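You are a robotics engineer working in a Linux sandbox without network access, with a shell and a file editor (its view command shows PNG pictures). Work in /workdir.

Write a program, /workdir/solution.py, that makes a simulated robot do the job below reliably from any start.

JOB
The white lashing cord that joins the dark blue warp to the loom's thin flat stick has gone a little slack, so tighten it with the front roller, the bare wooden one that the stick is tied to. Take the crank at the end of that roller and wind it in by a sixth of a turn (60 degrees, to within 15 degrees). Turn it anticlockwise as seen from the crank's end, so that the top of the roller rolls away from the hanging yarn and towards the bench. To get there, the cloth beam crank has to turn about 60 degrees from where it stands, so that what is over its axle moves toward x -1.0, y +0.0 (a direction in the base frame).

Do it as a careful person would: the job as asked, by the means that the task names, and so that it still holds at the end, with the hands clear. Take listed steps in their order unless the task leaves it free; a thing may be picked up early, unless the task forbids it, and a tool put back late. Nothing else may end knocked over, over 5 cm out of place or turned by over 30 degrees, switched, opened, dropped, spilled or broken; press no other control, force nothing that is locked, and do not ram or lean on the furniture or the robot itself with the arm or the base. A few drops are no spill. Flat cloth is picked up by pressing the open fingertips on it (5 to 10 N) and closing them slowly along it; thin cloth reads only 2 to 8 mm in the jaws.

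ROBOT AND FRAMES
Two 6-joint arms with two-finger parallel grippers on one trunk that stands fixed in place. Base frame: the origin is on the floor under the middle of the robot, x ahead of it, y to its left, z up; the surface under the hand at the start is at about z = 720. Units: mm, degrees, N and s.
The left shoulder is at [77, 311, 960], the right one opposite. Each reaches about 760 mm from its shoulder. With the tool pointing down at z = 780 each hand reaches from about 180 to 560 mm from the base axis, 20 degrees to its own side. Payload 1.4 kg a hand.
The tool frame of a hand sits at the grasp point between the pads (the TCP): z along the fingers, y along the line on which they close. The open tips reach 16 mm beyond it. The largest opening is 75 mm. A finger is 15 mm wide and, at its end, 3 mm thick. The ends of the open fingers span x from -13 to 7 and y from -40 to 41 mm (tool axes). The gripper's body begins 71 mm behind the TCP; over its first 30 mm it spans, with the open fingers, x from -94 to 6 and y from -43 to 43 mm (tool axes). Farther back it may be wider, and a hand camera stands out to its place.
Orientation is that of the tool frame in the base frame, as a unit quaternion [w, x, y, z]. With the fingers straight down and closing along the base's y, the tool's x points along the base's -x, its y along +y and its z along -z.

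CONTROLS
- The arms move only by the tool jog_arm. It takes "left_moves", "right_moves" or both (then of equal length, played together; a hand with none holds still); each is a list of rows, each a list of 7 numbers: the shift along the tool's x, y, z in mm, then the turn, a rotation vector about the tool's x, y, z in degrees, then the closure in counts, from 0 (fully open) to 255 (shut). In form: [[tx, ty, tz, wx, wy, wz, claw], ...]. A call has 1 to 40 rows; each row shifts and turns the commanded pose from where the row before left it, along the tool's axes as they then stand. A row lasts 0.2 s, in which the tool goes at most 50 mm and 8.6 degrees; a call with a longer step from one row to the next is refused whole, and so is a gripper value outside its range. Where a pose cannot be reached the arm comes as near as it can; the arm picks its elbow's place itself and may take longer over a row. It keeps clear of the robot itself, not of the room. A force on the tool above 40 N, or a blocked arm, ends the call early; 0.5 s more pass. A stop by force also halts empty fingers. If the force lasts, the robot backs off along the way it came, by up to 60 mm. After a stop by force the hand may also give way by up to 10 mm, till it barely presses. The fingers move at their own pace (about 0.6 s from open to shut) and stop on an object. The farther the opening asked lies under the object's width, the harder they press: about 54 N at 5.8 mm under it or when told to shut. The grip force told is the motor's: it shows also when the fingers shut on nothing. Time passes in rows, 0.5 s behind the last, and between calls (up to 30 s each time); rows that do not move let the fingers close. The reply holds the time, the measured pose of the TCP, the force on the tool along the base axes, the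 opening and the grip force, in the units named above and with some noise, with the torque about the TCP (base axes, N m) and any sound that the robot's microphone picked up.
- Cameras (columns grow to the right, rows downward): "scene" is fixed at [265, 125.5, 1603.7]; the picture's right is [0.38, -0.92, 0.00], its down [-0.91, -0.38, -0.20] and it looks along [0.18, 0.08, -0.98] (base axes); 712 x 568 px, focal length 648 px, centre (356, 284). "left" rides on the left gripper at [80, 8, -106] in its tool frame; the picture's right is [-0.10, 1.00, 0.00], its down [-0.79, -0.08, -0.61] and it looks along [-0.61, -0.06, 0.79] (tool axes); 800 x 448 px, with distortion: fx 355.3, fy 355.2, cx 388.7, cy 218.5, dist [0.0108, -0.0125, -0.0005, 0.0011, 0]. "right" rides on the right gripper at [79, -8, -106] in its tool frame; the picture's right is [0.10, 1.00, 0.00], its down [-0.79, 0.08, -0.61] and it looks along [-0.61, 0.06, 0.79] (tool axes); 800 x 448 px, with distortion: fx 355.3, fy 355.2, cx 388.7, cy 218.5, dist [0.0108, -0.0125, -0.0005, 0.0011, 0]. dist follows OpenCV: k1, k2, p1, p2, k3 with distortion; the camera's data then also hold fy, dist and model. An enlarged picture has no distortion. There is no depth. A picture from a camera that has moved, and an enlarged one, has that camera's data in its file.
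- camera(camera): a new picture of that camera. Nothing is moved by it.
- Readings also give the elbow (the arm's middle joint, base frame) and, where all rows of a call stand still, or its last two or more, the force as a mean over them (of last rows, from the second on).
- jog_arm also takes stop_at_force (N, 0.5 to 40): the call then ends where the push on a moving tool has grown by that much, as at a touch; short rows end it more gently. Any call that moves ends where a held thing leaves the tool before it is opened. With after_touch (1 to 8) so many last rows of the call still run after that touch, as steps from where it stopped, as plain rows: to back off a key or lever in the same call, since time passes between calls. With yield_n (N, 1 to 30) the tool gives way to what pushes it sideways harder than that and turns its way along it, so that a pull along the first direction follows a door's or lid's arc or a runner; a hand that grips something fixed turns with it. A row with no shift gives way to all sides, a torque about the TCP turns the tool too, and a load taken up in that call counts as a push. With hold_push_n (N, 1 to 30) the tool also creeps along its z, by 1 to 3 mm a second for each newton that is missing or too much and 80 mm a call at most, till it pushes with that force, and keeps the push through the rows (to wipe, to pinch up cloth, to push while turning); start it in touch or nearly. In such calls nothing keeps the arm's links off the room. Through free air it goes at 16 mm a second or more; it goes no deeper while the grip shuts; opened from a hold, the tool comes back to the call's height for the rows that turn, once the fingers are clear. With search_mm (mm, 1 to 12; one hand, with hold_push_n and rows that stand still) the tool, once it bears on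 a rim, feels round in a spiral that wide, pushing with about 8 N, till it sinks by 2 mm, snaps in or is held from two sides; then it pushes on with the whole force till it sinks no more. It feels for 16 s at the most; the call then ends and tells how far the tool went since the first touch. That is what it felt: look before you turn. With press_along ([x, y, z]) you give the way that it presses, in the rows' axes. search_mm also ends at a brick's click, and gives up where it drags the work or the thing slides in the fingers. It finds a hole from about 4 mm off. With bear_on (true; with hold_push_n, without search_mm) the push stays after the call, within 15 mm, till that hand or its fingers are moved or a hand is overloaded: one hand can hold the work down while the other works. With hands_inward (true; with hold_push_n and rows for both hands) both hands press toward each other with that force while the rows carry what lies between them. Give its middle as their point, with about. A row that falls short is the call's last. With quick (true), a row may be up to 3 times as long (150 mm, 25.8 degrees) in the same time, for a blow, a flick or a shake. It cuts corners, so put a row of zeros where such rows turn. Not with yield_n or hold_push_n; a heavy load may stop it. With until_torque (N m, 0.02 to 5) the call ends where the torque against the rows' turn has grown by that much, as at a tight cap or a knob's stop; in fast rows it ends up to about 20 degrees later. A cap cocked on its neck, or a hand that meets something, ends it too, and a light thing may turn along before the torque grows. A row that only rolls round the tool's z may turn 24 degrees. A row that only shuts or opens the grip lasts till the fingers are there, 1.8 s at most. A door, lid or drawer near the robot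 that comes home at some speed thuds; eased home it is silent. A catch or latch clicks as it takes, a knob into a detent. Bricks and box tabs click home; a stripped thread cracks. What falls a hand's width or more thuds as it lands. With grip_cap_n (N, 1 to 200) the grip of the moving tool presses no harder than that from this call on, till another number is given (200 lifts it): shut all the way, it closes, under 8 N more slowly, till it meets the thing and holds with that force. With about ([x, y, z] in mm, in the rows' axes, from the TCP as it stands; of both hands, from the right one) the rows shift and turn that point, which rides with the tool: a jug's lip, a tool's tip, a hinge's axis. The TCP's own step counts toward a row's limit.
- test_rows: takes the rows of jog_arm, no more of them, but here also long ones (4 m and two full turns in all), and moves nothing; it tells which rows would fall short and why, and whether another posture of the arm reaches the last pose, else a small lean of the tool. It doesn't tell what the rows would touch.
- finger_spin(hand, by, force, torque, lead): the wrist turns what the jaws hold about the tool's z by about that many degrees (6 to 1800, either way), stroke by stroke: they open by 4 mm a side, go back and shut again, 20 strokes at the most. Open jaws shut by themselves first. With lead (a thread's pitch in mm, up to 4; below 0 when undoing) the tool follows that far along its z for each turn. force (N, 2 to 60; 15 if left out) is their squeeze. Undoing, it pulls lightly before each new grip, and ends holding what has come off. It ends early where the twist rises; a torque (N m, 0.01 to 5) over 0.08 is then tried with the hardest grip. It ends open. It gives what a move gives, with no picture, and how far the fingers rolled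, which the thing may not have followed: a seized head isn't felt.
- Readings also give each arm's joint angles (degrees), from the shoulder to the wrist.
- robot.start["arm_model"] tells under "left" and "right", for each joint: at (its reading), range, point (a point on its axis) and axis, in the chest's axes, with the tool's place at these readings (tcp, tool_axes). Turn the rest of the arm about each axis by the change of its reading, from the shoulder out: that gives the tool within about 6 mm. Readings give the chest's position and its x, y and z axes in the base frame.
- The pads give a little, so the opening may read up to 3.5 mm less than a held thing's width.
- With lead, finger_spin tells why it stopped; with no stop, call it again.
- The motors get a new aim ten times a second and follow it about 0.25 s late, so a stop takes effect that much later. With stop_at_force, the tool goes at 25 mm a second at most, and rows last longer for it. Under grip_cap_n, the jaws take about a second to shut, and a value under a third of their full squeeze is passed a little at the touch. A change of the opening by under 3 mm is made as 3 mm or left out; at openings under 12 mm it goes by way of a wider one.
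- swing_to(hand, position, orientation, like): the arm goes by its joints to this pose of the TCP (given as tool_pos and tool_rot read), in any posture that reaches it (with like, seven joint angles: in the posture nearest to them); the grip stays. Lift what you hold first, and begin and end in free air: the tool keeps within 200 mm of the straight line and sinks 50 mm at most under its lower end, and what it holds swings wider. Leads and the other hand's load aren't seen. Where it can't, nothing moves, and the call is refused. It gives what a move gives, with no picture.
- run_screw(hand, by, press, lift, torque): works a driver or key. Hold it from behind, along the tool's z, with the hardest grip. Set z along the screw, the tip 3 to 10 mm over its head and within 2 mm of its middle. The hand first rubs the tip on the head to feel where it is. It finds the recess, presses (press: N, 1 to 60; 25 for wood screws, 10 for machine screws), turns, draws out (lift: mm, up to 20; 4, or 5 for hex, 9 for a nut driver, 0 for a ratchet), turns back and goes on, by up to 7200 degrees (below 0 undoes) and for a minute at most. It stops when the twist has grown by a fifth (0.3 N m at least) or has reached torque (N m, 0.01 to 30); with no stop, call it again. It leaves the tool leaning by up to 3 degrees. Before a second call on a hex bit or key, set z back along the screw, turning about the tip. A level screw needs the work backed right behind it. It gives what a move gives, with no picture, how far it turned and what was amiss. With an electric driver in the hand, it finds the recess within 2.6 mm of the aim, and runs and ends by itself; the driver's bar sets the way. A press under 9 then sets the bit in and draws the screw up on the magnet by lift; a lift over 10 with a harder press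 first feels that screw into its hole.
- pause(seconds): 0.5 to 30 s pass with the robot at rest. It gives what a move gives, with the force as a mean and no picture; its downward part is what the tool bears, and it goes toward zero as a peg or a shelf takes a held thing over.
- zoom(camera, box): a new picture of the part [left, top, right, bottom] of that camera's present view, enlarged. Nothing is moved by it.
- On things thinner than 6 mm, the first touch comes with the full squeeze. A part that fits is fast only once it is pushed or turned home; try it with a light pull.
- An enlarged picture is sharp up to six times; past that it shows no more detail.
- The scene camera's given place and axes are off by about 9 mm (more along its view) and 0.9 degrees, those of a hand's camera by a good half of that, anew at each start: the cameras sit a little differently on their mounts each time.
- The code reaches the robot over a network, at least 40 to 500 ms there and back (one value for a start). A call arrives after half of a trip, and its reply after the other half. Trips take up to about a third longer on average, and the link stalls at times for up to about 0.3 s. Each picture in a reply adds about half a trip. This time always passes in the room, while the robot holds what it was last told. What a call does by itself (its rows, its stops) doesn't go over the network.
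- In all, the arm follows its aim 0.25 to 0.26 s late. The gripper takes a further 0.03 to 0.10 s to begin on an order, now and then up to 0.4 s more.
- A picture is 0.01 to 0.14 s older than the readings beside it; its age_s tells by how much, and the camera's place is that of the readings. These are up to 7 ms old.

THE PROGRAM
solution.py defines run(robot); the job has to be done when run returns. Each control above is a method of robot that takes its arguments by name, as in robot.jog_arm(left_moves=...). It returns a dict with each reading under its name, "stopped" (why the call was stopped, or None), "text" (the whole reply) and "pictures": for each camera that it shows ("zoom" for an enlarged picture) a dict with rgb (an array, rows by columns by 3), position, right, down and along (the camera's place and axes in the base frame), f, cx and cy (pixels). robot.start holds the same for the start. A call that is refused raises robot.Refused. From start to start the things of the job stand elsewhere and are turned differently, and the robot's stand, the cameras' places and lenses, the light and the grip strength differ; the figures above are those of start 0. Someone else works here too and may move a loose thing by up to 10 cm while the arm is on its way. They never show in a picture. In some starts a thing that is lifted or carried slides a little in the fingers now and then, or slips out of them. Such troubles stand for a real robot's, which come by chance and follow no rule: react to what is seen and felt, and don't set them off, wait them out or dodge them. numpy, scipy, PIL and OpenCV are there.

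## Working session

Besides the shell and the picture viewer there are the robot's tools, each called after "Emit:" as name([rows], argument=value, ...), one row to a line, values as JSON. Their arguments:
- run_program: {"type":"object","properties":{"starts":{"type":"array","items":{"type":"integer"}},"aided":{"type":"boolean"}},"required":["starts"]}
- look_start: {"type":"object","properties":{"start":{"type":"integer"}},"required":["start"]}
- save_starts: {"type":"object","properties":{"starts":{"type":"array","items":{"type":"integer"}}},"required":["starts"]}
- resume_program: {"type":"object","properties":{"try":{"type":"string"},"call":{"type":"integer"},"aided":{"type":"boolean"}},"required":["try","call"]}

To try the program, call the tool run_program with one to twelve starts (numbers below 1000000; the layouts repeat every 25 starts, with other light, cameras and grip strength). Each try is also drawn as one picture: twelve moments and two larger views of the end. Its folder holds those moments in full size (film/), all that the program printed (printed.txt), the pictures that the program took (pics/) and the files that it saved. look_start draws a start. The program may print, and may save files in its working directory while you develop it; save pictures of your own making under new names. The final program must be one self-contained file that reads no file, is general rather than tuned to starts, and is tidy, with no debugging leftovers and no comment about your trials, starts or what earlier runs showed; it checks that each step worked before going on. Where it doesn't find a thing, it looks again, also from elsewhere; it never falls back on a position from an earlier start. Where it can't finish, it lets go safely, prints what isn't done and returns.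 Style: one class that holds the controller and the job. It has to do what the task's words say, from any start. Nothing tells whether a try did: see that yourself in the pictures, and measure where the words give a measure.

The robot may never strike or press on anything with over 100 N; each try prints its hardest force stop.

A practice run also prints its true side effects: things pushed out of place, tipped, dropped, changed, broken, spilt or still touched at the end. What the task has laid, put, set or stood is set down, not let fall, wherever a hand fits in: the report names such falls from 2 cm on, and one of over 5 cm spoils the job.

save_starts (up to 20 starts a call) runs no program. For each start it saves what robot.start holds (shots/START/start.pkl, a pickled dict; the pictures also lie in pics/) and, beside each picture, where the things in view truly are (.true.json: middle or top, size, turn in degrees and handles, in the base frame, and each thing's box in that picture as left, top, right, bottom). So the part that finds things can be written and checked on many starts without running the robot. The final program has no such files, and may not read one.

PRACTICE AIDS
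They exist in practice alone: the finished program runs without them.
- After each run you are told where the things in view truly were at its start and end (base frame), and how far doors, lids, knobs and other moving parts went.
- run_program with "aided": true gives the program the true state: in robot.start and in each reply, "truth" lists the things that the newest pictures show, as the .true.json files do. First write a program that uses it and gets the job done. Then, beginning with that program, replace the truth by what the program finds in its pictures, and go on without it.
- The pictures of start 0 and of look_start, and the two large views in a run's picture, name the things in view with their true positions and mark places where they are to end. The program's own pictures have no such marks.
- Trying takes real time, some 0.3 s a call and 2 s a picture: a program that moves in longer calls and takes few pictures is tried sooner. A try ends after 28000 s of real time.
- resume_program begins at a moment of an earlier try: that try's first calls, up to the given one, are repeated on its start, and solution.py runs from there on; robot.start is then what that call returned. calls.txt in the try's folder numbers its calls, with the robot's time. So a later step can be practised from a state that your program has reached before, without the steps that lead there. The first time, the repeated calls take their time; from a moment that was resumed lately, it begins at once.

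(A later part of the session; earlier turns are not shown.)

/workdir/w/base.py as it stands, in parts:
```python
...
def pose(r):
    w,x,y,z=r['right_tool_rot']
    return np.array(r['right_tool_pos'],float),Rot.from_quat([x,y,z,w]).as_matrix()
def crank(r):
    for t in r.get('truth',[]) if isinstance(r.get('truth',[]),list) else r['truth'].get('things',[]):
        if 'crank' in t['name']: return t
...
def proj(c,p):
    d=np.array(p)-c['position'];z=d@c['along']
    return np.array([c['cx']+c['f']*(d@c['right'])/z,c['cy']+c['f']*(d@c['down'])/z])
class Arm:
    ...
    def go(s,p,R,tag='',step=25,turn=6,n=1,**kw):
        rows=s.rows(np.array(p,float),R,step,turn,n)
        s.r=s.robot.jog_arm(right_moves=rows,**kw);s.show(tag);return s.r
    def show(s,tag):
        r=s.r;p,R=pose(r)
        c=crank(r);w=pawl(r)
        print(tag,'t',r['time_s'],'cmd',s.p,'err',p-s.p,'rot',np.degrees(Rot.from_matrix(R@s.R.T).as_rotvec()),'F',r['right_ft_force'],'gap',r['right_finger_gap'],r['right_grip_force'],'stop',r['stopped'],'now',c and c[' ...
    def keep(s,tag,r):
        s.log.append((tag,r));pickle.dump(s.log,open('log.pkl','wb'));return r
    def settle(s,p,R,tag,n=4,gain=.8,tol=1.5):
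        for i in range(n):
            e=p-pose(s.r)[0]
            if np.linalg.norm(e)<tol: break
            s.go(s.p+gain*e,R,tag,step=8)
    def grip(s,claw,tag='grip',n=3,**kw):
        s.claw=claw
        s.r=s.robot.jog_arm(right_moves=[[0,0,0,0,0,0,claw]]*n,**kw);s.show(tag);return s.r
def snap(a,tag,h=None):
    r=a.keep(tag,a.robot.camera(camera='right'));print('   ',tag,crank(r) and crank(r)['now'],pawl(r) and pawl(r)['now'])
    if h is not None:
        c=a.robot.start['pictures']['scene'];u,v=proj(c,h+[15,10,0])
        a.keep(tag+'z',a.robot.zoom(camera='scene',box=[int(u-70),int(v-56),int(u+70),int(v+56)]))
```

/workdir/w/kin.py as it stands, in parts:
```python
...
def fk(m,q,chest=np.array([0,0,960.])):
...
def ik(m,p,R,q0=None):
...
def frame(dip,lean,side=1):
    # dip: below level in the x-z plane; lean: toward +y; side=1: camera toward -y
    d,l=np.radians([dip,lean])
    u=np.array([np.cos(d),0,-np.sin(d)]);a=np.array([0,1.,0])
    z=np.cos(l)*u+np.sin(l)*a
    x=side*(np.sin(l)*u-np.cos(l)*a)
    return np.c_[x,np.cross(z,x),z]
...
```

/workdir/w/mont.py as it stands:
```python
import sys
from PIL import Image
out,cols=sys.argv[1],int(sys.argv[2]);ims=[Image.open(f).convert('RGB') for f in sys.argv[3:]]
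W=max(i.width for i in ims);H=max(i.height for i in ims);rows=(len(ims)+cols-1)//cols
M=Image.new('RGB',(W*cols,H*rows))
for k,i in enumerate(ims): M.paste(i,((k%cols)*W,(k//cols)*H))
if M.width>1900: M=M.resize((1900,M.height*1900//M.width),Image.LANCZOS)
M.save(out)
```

```bash
cd /workdir; P=runs/005_start0/pics; head -16 runs/005_start0/printed.txt | cut -c1-220; ls $P/*.png | tr '\n' ' '; python3 w/mont.py w/a.png 3 $(ls $P/*_right.png | tail -n +2);python3 w/mont.py w/b.png 3 $(ls $P/*_zoom.png)
```

```text
far t 4.1 cmd [494.1 -46.3 790.5] err [-2.5 -2.5 -0.5] rot [-0.4  0.4  0.3] F [-2.1, -2.7, 2.4] gap 75.0 0.2 stop None now -60.0 1.7 pics [] {}
near t 6.1 cmd [572.2 -32.4 689.6] err [1.4 1.5 7.7] rot [ 0.4 -0.8 -0.2] F [-3.7, -0.9, 3.7] gap 48.9 0.0 stop None now -60.0 1.7 pics [] {}
set t 7.3 cmd [577.3 -32.4 678.5] err [1.3 0.8 5.2] rot [ 0.2 -0.6 -0.1] F [-5.8, -2.3, 5.0] gap 48.9 0.0 stop None now -60.0 1.7 pics [] {}
set t 8.2 cmd [578.4 -31.9 678.4] err [1.7 0.7 5.1] rot [ 0.3 -0.7 -0.2] F [-2.4, -1.8, 2.5] gap 48.9 0.0 stop None now -60.0 1.7 pics [] {}
    near -60.0 1.7
in t 10.7 cmd [597.9 -28.4 663.1] err [1.8 1.3 6.4] rot [ 0.3 -0.7 -0.2] F [-4.2, -1.6, 3.5] gap 48.9 0.2 stop None now -60.0 1.7 pics [] {}
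    near2 -60.0 1.7
in t 13.1 cmd [617.4 -24.9 647.9] err [0.1 2.5 7. ] rot [ 0.3 -0.7 -0.2] F [-7.5, -3.8, 6.8] gap 48.9 0.0 stop None now -60.0 1.7 pics [] {}
set t 14.1 cmd [618.6 -26.2 646.4] err [-0.3  2.3  5.7] rot [ 0.3 -0.6 -0.1] F [-7.0, -2.5, 6.1] gap 48.9 0.1 stop None now -60.0 1.7 pics [] {}
    in -60.0 1.7
grip t 19.1 cmd [618.6 -26.2 646.4] err [4.  2.3 9.1] rot [ 0.8 -1.4 -0.3] F [-2.0, -0.9, 2.4] gap 17.7 15.8 stop None now -60.0 1.7 pics [] {}
time_s: 19.1
left_tool_pos: [338.5, 518.1, 900.1]
left_tool_rot: [-0.002, -0.001, 1.0, 0.004]
left_ft_force: [-0.4, -1.1, -0.1]
left_mean force: [-0.12, -0.15, -0.03]
runs/005_start0/pics/000_left.png runs/005_start0/pics/000_right.png runs/005_start0/pics/000_scene.png runs/005_start0/pics/006_right.png runs/005_start0/pics/007_zoom.png runs/005_start0/pics/009_right.png runs/005_start0/pics/010_zoom.png runs/005_start0/pics/014_right.png runs/005_start0/pics/015_zoom.png runs/005_start0/pics/018_right.png runs/005_start0/pics/019_zoom.png runs/005_start0/pics/023_right.png runs/005_start0/pics/025_zoom.png runs/005_start0/pics/030_right.png runs/005_start0/pics/031_zoom.png runs/005_start0/pics/034_right.png runs/005_start0/pics/035_zoom.png runs/005_start0/pics/038_right.png runs/005_start0/pics/039_zoom.png runs/005_start0/pics/041_right.png runs/005_start0/pics/042_zoom.png 
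```

View /workdir/w/a.png

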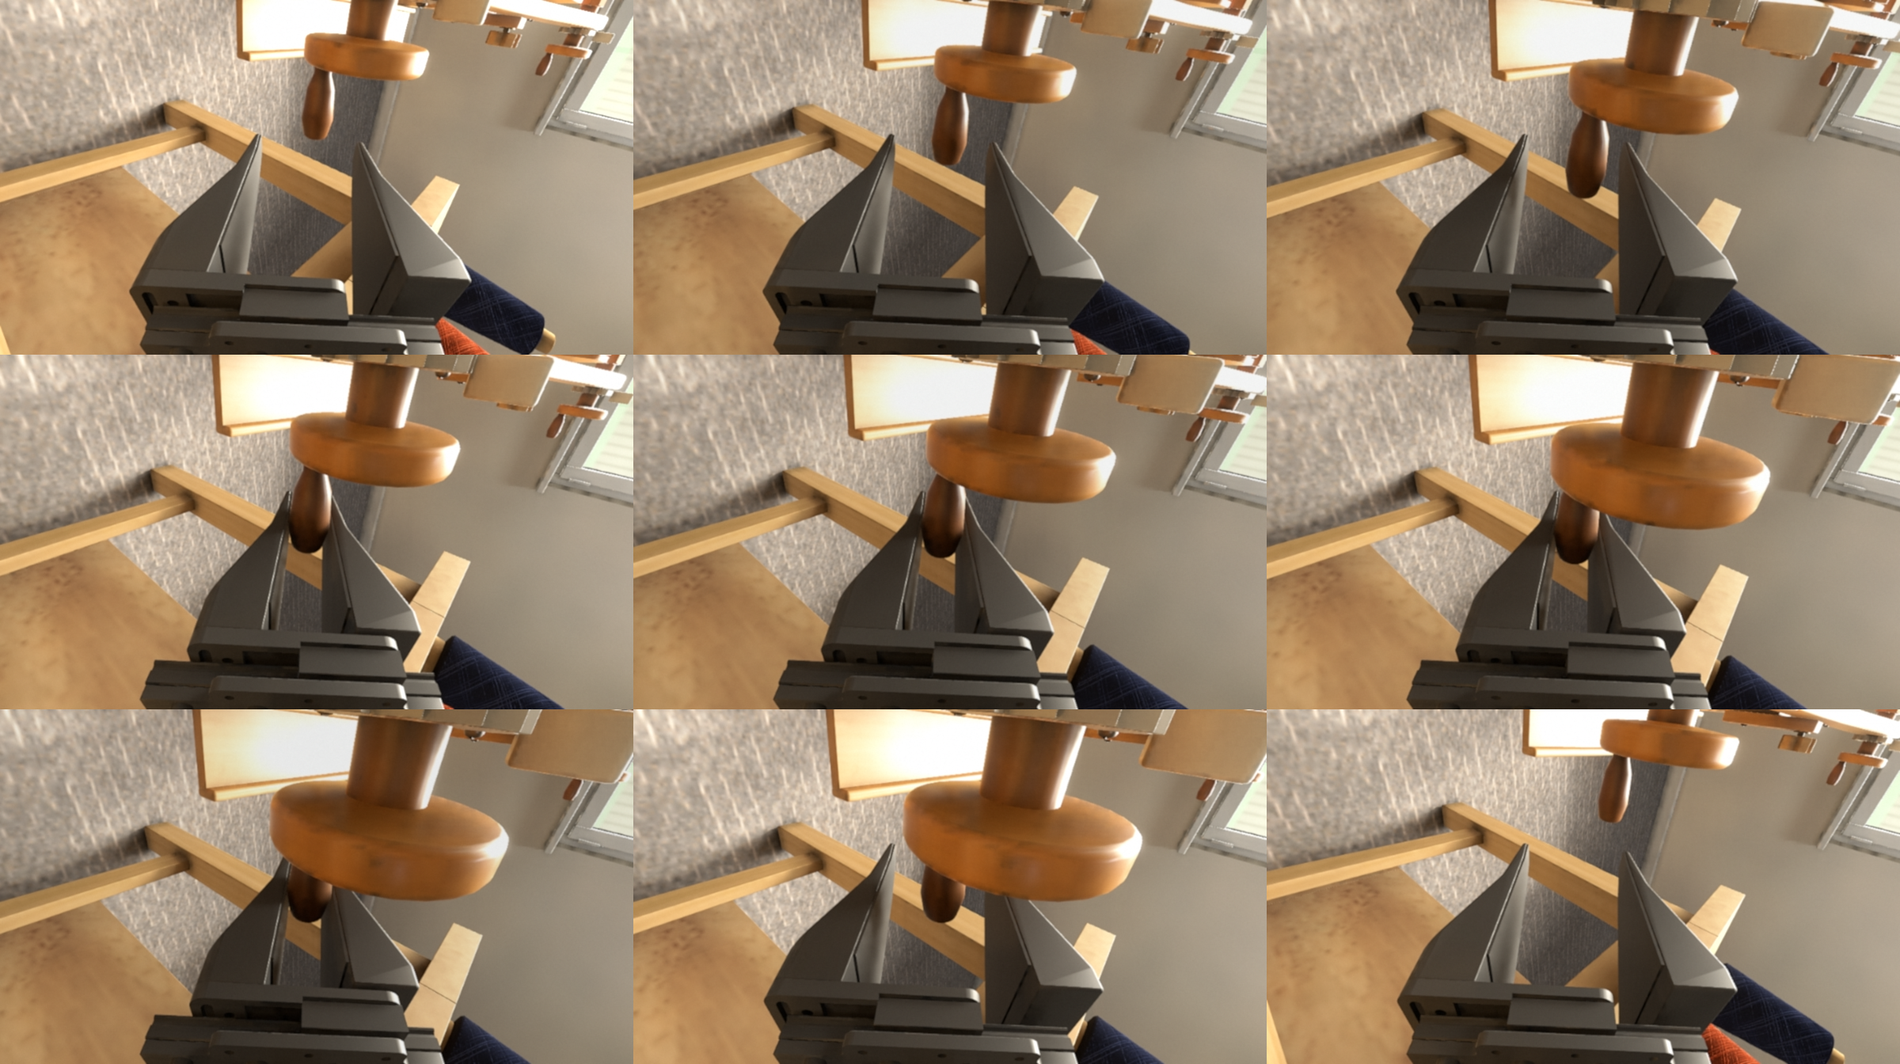

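View /workdir/w/b.png

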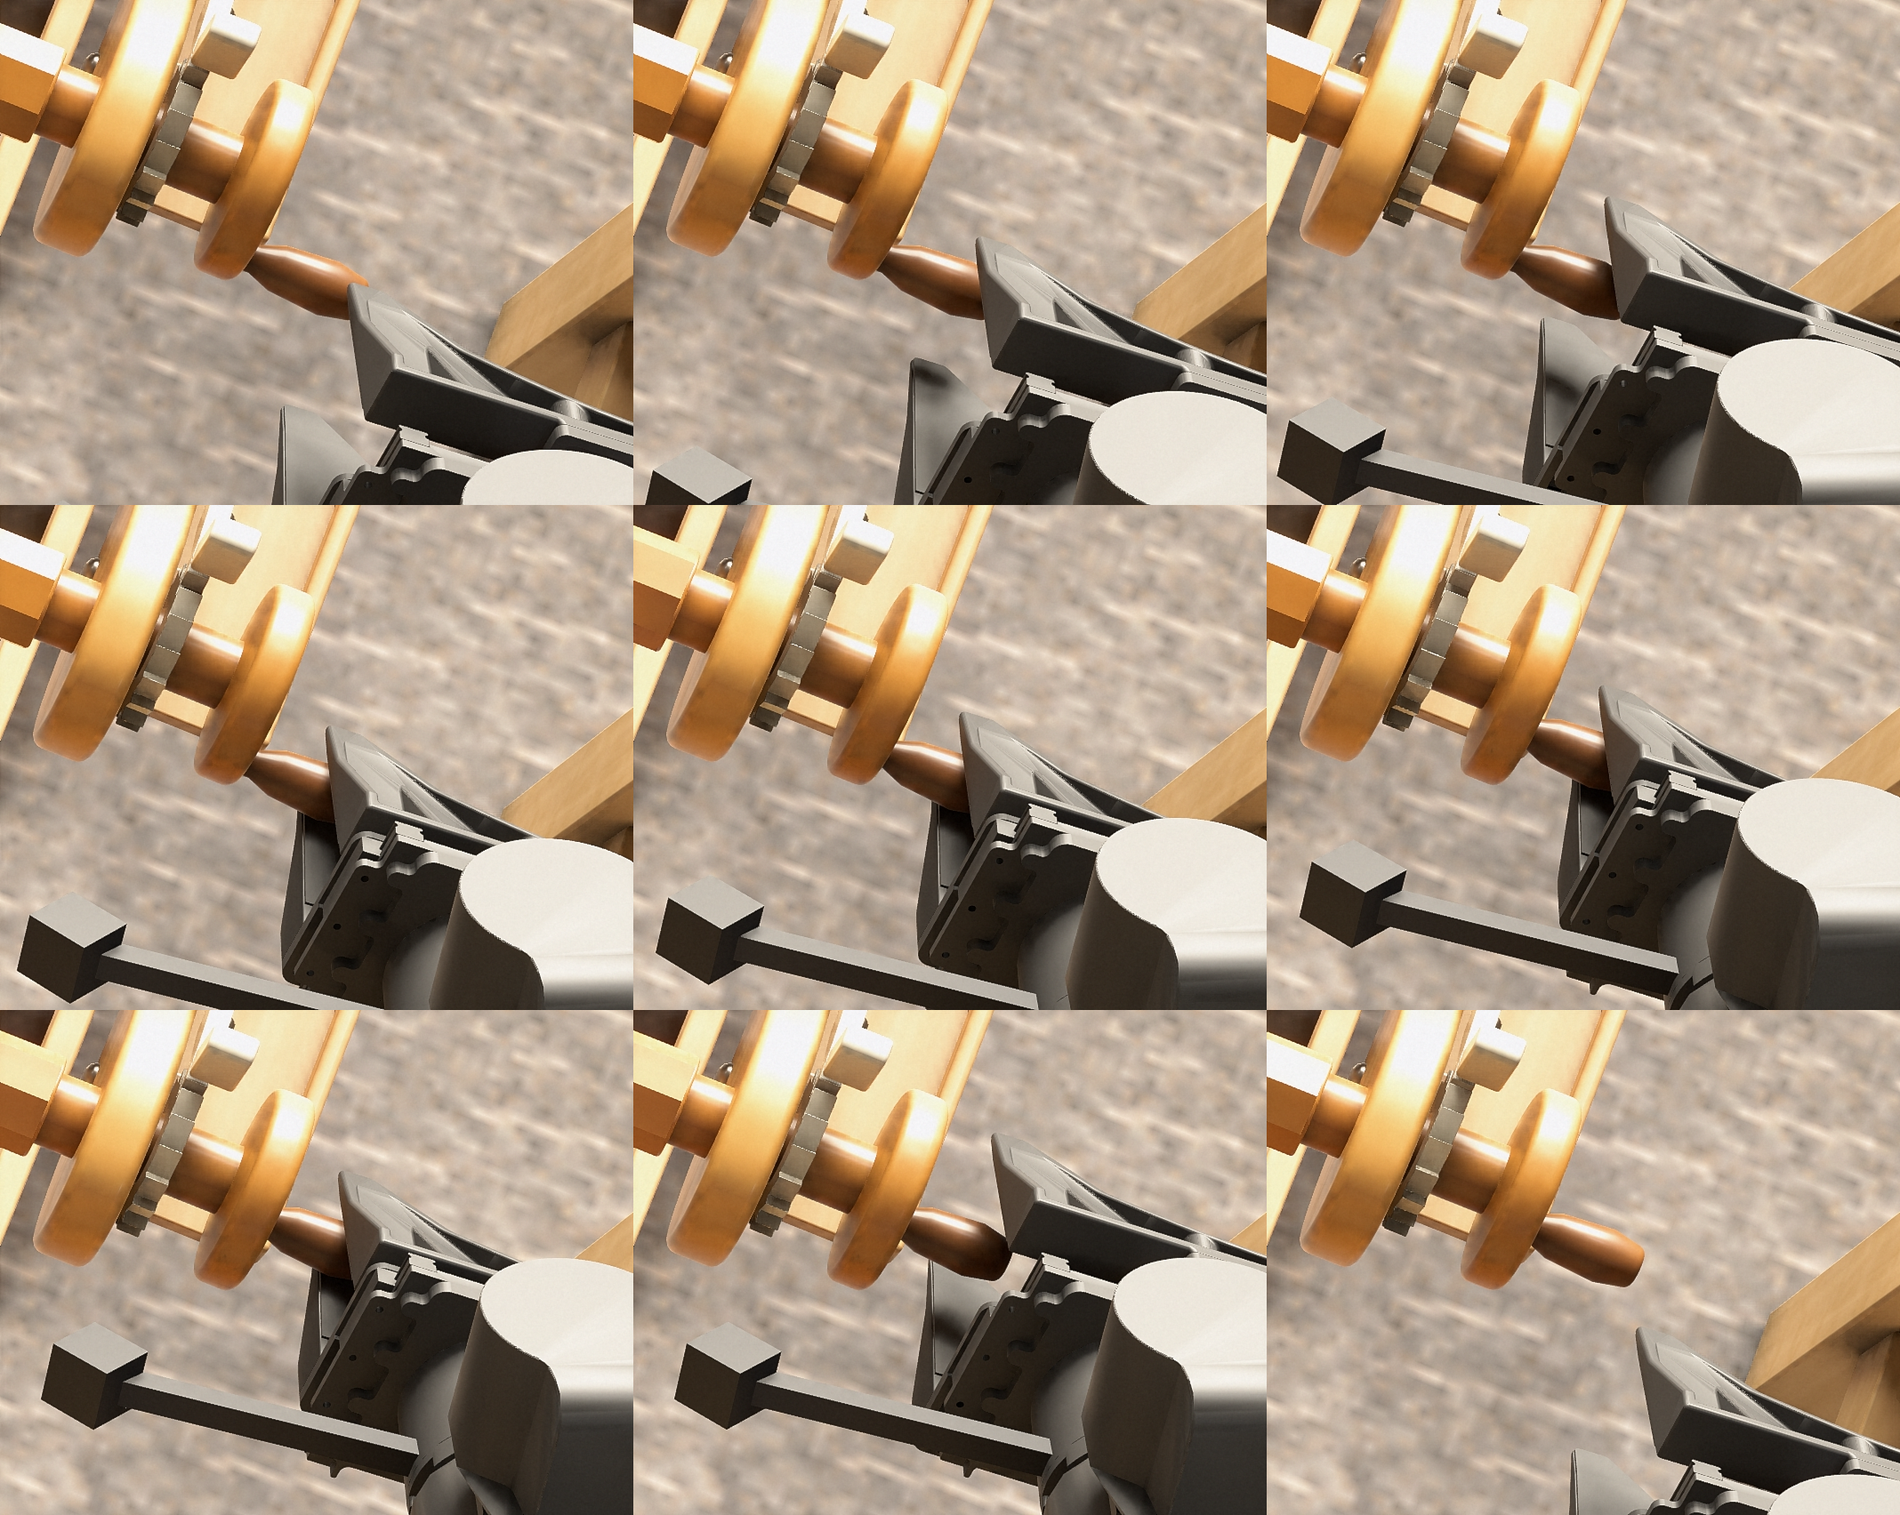

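```bash
cd /workdir; cat > w/t1.py <<'EOF'
import sys;sys.path.insert(0,'w')
from kin import *
import json
np.set_printoptions(precision=0,suppress=True,linewidth=200)
def back(c,u,v,z):
    d=np.array(c['along'])+np.array(c['right'])*(u-c['cx'])/c['f']+np.array(c['down'])*(v-c['cy'])/c['f']
    p=np.array(c['position']);return p+d*(z-p[2])/d[2]
c=json.load(open('shots/0/pics/000_scene.json'))
for uv in [(125,170),(400,283),(612,370),(705,80)]: print(back(c,*uv,720))
c=json.load(open('shots/11/pics/000_scene.json'))
for uv in [(130,326),(550,318),(527,72)]: print(back(c,*uv,720))
m=pickle.load(open('shots/0/start.pkl','rb'))['arm_model']['right']
for p in ([648,-74,632],[648,-24,632],[698,-74,632],[698,-24,632]):
  for dip in (30,34,38,42,46,50,55):
    q,e=ik(m,np.array(p,float),frame(dip,8,-1),[25,80,0,40,0,90,100])
    print(p,dip,round(e),q,*fk(m,q)[2][3:])
EOF
python3 w/t1.py
```

```text
[457. 566. 720.]
[455. 138. 720.]
[ 453. -172.  720.]
[ 914. -166.  720.]
[491. 494. 720.]
[ 490. -204.  720.]
[ 958. -206.  720.]
[648, -74, 632] 30 0 [ 19.  89.   0.  74. -43.  99. 100.] [ 328. -205.  964.] [ 450. -162.  748.] [ 529. -134.  745.] [ 541. -136.  694.]
[648, -74, 632] 34 0 [ 19.  87.   0.  73. -36.  98. 101.] [ 328. -207.  973.] [ 459. -161.  762.] [ 537. -133.  753.] [ 546. -136.  701.]
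[648, -74, 632] 38 0 [ 19.  86.   0.  72. -30.  97. 102.] [ 328. -208.  979.] [ 468. -160.  775.] [ 546. -133.  761.] [ 551. -136.  708.]
[648, -74, 632] 42 0 [ 19.  85.   0.  70. -23.  96. 102.] [ 328. -209.  984.] [ 478. -158.  787.] [ 555. -132.  768.] [ 556. -136.  715.]
[648, -74, 632] 46 0 [ 18.  84.   0.  67. -16.  95. 103.] [ 328. -211.  986.] [ 489. -157.  799.] [ 565. -132.  774.] [ 562. -136.  721.]
[648, -74, 632] 50 0 [ 18.  84.   0.  64.  -8.  94. 104.] [ 329. -212.  986.] [ 500. -156.  810.] [ 575. -131.  779.] [ 569. -136.  727.]
[648, -74, 632] 55 0 [ 18.  85.   0.  57.   1.  92. 104.] [ 330. -214.  981.] [ 516. -154.  822.] [ 588. -131.  785.] [ 577. -136.  733.]
[648, -24, 632] 30 0 [ 25.  92.   0.  66. -37. 104. 103.] [ 317. -180.  952.] [ 453. -118.  749.] [529. -82. 745.] [541. -86. 694.]
[648, -24, 632] 34 0 [ 25.  90.   0.  65. -31. 102. 104.] [ 318. -182.  960.] [ 461. -116.  763.] [537. -81. 753.] [546. -86. 701.]
[648, -24, 632] 38 0 [ 24.  89.   0.  64. -24. 101. 105.] [ 319. -183.  965.] [ 470. -115.  776.] [545. -81. 761.] [551. -86. 708.]
[648, -24, 632] 42 0 [ 24.  88.   0.  61. -17. 100. 106.] [ 319. -185.  968.] [ 480. -113.  788.] [554. -80. 767.] [556. -86. 715.]
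[648, -24, 632] 46 0 [ 24.  88.   0.  58. -10.  99. 107.] [ 320. -186.  969.] [ 491. -111.  799.] [564. -79. 773.] [562. -86. 721.]
[648, -24, 632] 50 0 [ 23.  89.   0.  54.  -2.  97. 108.] [ 321. -188.  967.] [ 502. -110.  810.] [574. -79. 779.] [569. -86. 727.]
[648, -24, 632] 55 0 [ 23.  90.   0.  46.   8.  95. 109.] [ 322. -190.  958.] [ 518. -107.  822.] [587. -78. 785.] [577. -86. 733.]
[698, -74, 632] 30 0 [ 18.  98.   0.  51. -28.  97.  99.] [ 328. -215.  925.] [ 500. -160.  748.] [ 579. -135.  746.] [ 591. -136.  694.]
[698, -74, 632] 34 0 [ 17.  96.   0.  49. -22.  97. 100.] [ 329. -215.  931.] [ 508. -159.  762.] [ 588. -134.  753.] [ 596. -136.  701.]
[698, -74, 632] 38 0 [ 17.  96.   0.  47. -15.  96. 101.] [ 330. -216.  933.] [ 517. -158.  775.] [ 596. -134.  761.] [ 601. -136.  708.]
[698, -74, 632] 42 0 [ 17.  96.   0.  43.  -7.  95. 101.] [ 330. -217.  932.] [ 527. -157.  787.] [ 605. -133.  768.] [ 606. -136.  715.]
[698, -74, 632] 46 0 [ 17.  97.   0.  37.   2.  94. 102.] [ 330. -219.  926.] [ 538. -156.  799.] [ 615. -133.  774.] [ 612. -136.  721.]
[698, -74, 632] 50 0 [ 17. 101.   0.  25.  13.  93. 103.] [ 327. -221.  907.] [ 550. -154.  810.] [ 625. -132.  779.] [ 619. -136.  727.]
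[698, -74, 632] 55 7 [ 16. 106.   0.  14.  24.  92. 103.] [ 323. -223.  889.] [ 556. -155.  821.] [ 629. -134.  785.] [ 619. -137.  733.]
[698, -24, 632] 30 0 [ 23. 103.   0.  37. -20. 102. 101.] [ 316. -193.  900.] [ 502. -115.  749.] [579. -83. 745.] [591. -86. 694.]
[698, -24, 632] 34 0 [ 22. 102.   0.  35. -13. 101. 103.] [ 317. -194.  903.] [ 510. -114.  762.] [587. -82. 753.] [596. -86. 701.]
[698, -24, 632] 38 0 [ 22. 103.   0.  31.  -5. 100. 104.] [ 317. -195.  901.] [ 519. -113.  775.] [596. -82. 761.] [601. -86. 708.]
[698, -24, 632] 42 0 [ 22. 107.   0.  20.   6.  98. 105.] [ 313. -198.  885.] [ 529. -111.  788.] [605. -81. 767.] [606. -86. 715.]
[698, -24, 632] 46 5 [ 22. 108.   0.  14.  13.  97. 106.] [ 312. -200.  877.] [ 534. -112.  799.] [609. -82. 774.] [607. -87. 721.]
[698, -24, 632] 50 11 [ 21. 107.   0.  14.  17.  96. 106.] [ 314. -201.  882.] [ 538. -113.  808.] [611. -84. 779.] [607. -90. 727.]
[698, -24, 632] 55 20 [ 21. 106.   0.  14.  22.  95. 107.] [ 315. -202.  888.] [ 542. -114.  818.] [614. -87. 785.] [606. -92. 733.]
```

View /workdir/runs/005_start0/film.png

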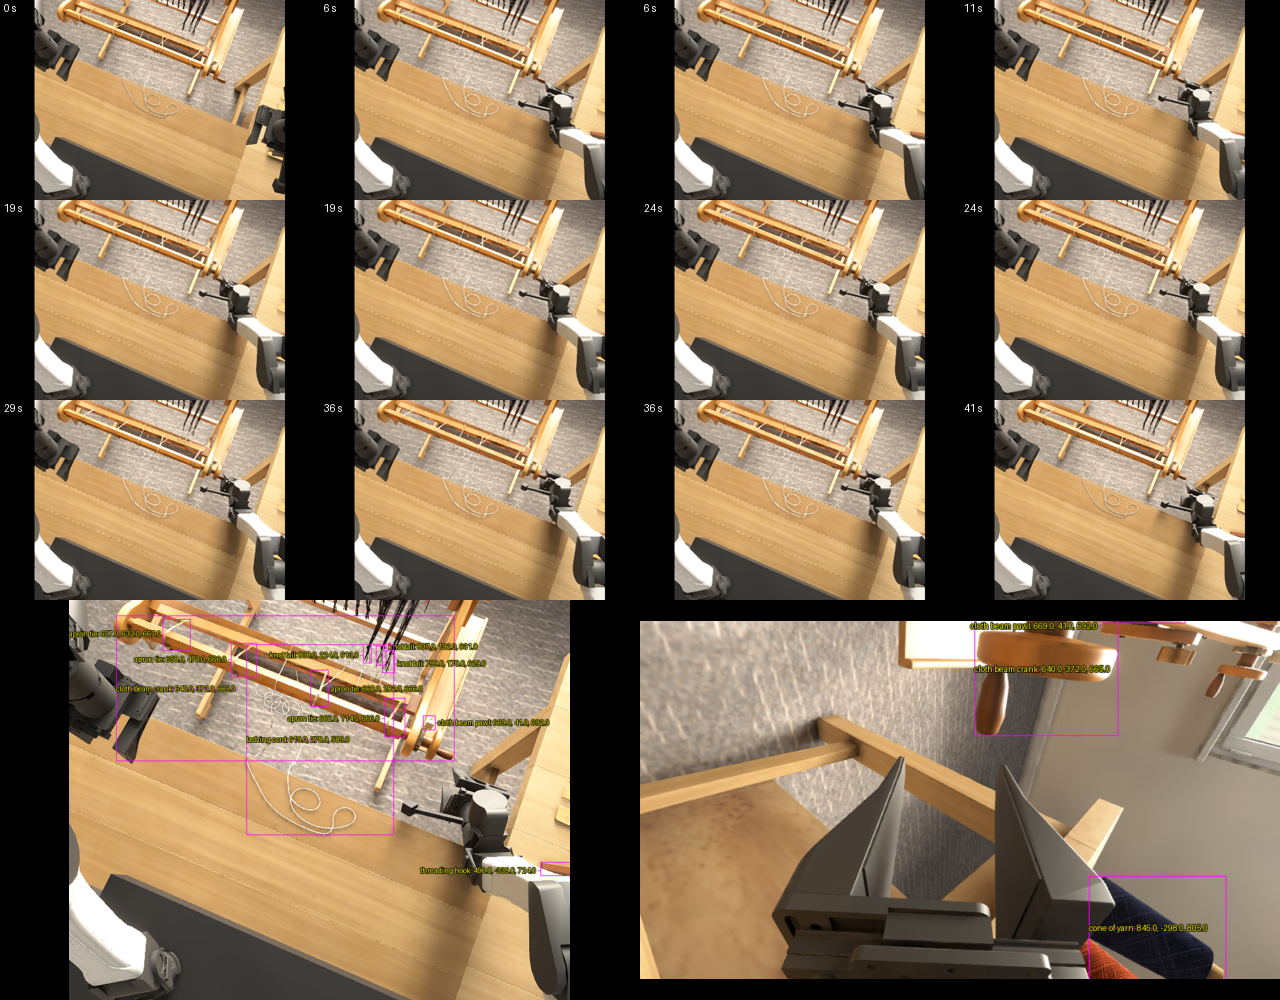

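```bash
cd /workdir; cat w/base.py > solution.py; cat >> solution.py <<'EOF'
def run(robot):
    a=Arm(robot)
    t=crank(robot.start);h=np.array(t['handles'][0])
    dip=46 if h[0]<640 else 38
    R=frame(dip,8,-1)
    c=robot.start['pictures']['scene'];u,v=proj(c,h+[15,10,0]);k=c['f']/np.linalg.norm(h-c['position'])
    box=[int(u-100*k),int(v-80*k),int(u+100*k),int(v+80*k)]
    a.keep('start',robot.start)
    a.keep('zoom0',robot.zoom(camera='scene',box=box))
    h=h+[0,-4,0]
    a.go(h-R[:,2]*160+[0,30,50],R,'over')
    a.go(h-R[:,2]*120+[0,30,0],R,'far')
    snap(a,'far')
    a.go(h-R[:,2]*55,R,'near');a.settle(h-R[:,2]*50,R,'set',tol=3)
    snap(a,'near')
    a.go(a.p+R[:,2]*50,R,'in',step=8);a.settle(h,R,'set',tol=2.5)
    snap(a,'in')
    a.grip(255,grip_cap_n=20,n=6)
    snap(a,'held')
    p0=pose(a.r)[0]
    goal=np.random.default_rng(int(abs(c['position'][0])*10)).uniform(-6,8)
    for k in range(24):
        now=crank(a.r)['now'] if crank(a.r) else -60
        if now>goal: break
        th=np.radians(270+now+5);tan=np.array([-np.sin(th),0,np.cos(th)])
        a.go(a.p+tan*(5 if now<-15 else 2),R,'wind',n=2)
        print('      moved',pose(a.r)[0]-p0,[l for l in a.r['text'].split('\n') if not l.startswith(('left','right_','chest','time','right j'))])
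        if k%3==2: snap(a,'w%d'%k)
    snap(a,'wound')
    a.grip(0)
    snap(a,'open')
    a.r=robot.pause(seconds=8);a.show('pause')
    for k in range(4): a.go(a.p-R[:,2]*20,R,'out',step=10)
    snap(a,'out')
    a.go(h-R[:,2]*120+[0,30,0],R,'far')
    snap(a,'far1')
    a.go(h-R[:,2]*200+[0,-60,60],R,'away')
    a.keep('zoom1',robot.zoom(camera='scene',box=box))
EOF
```

```text
(no output)
```

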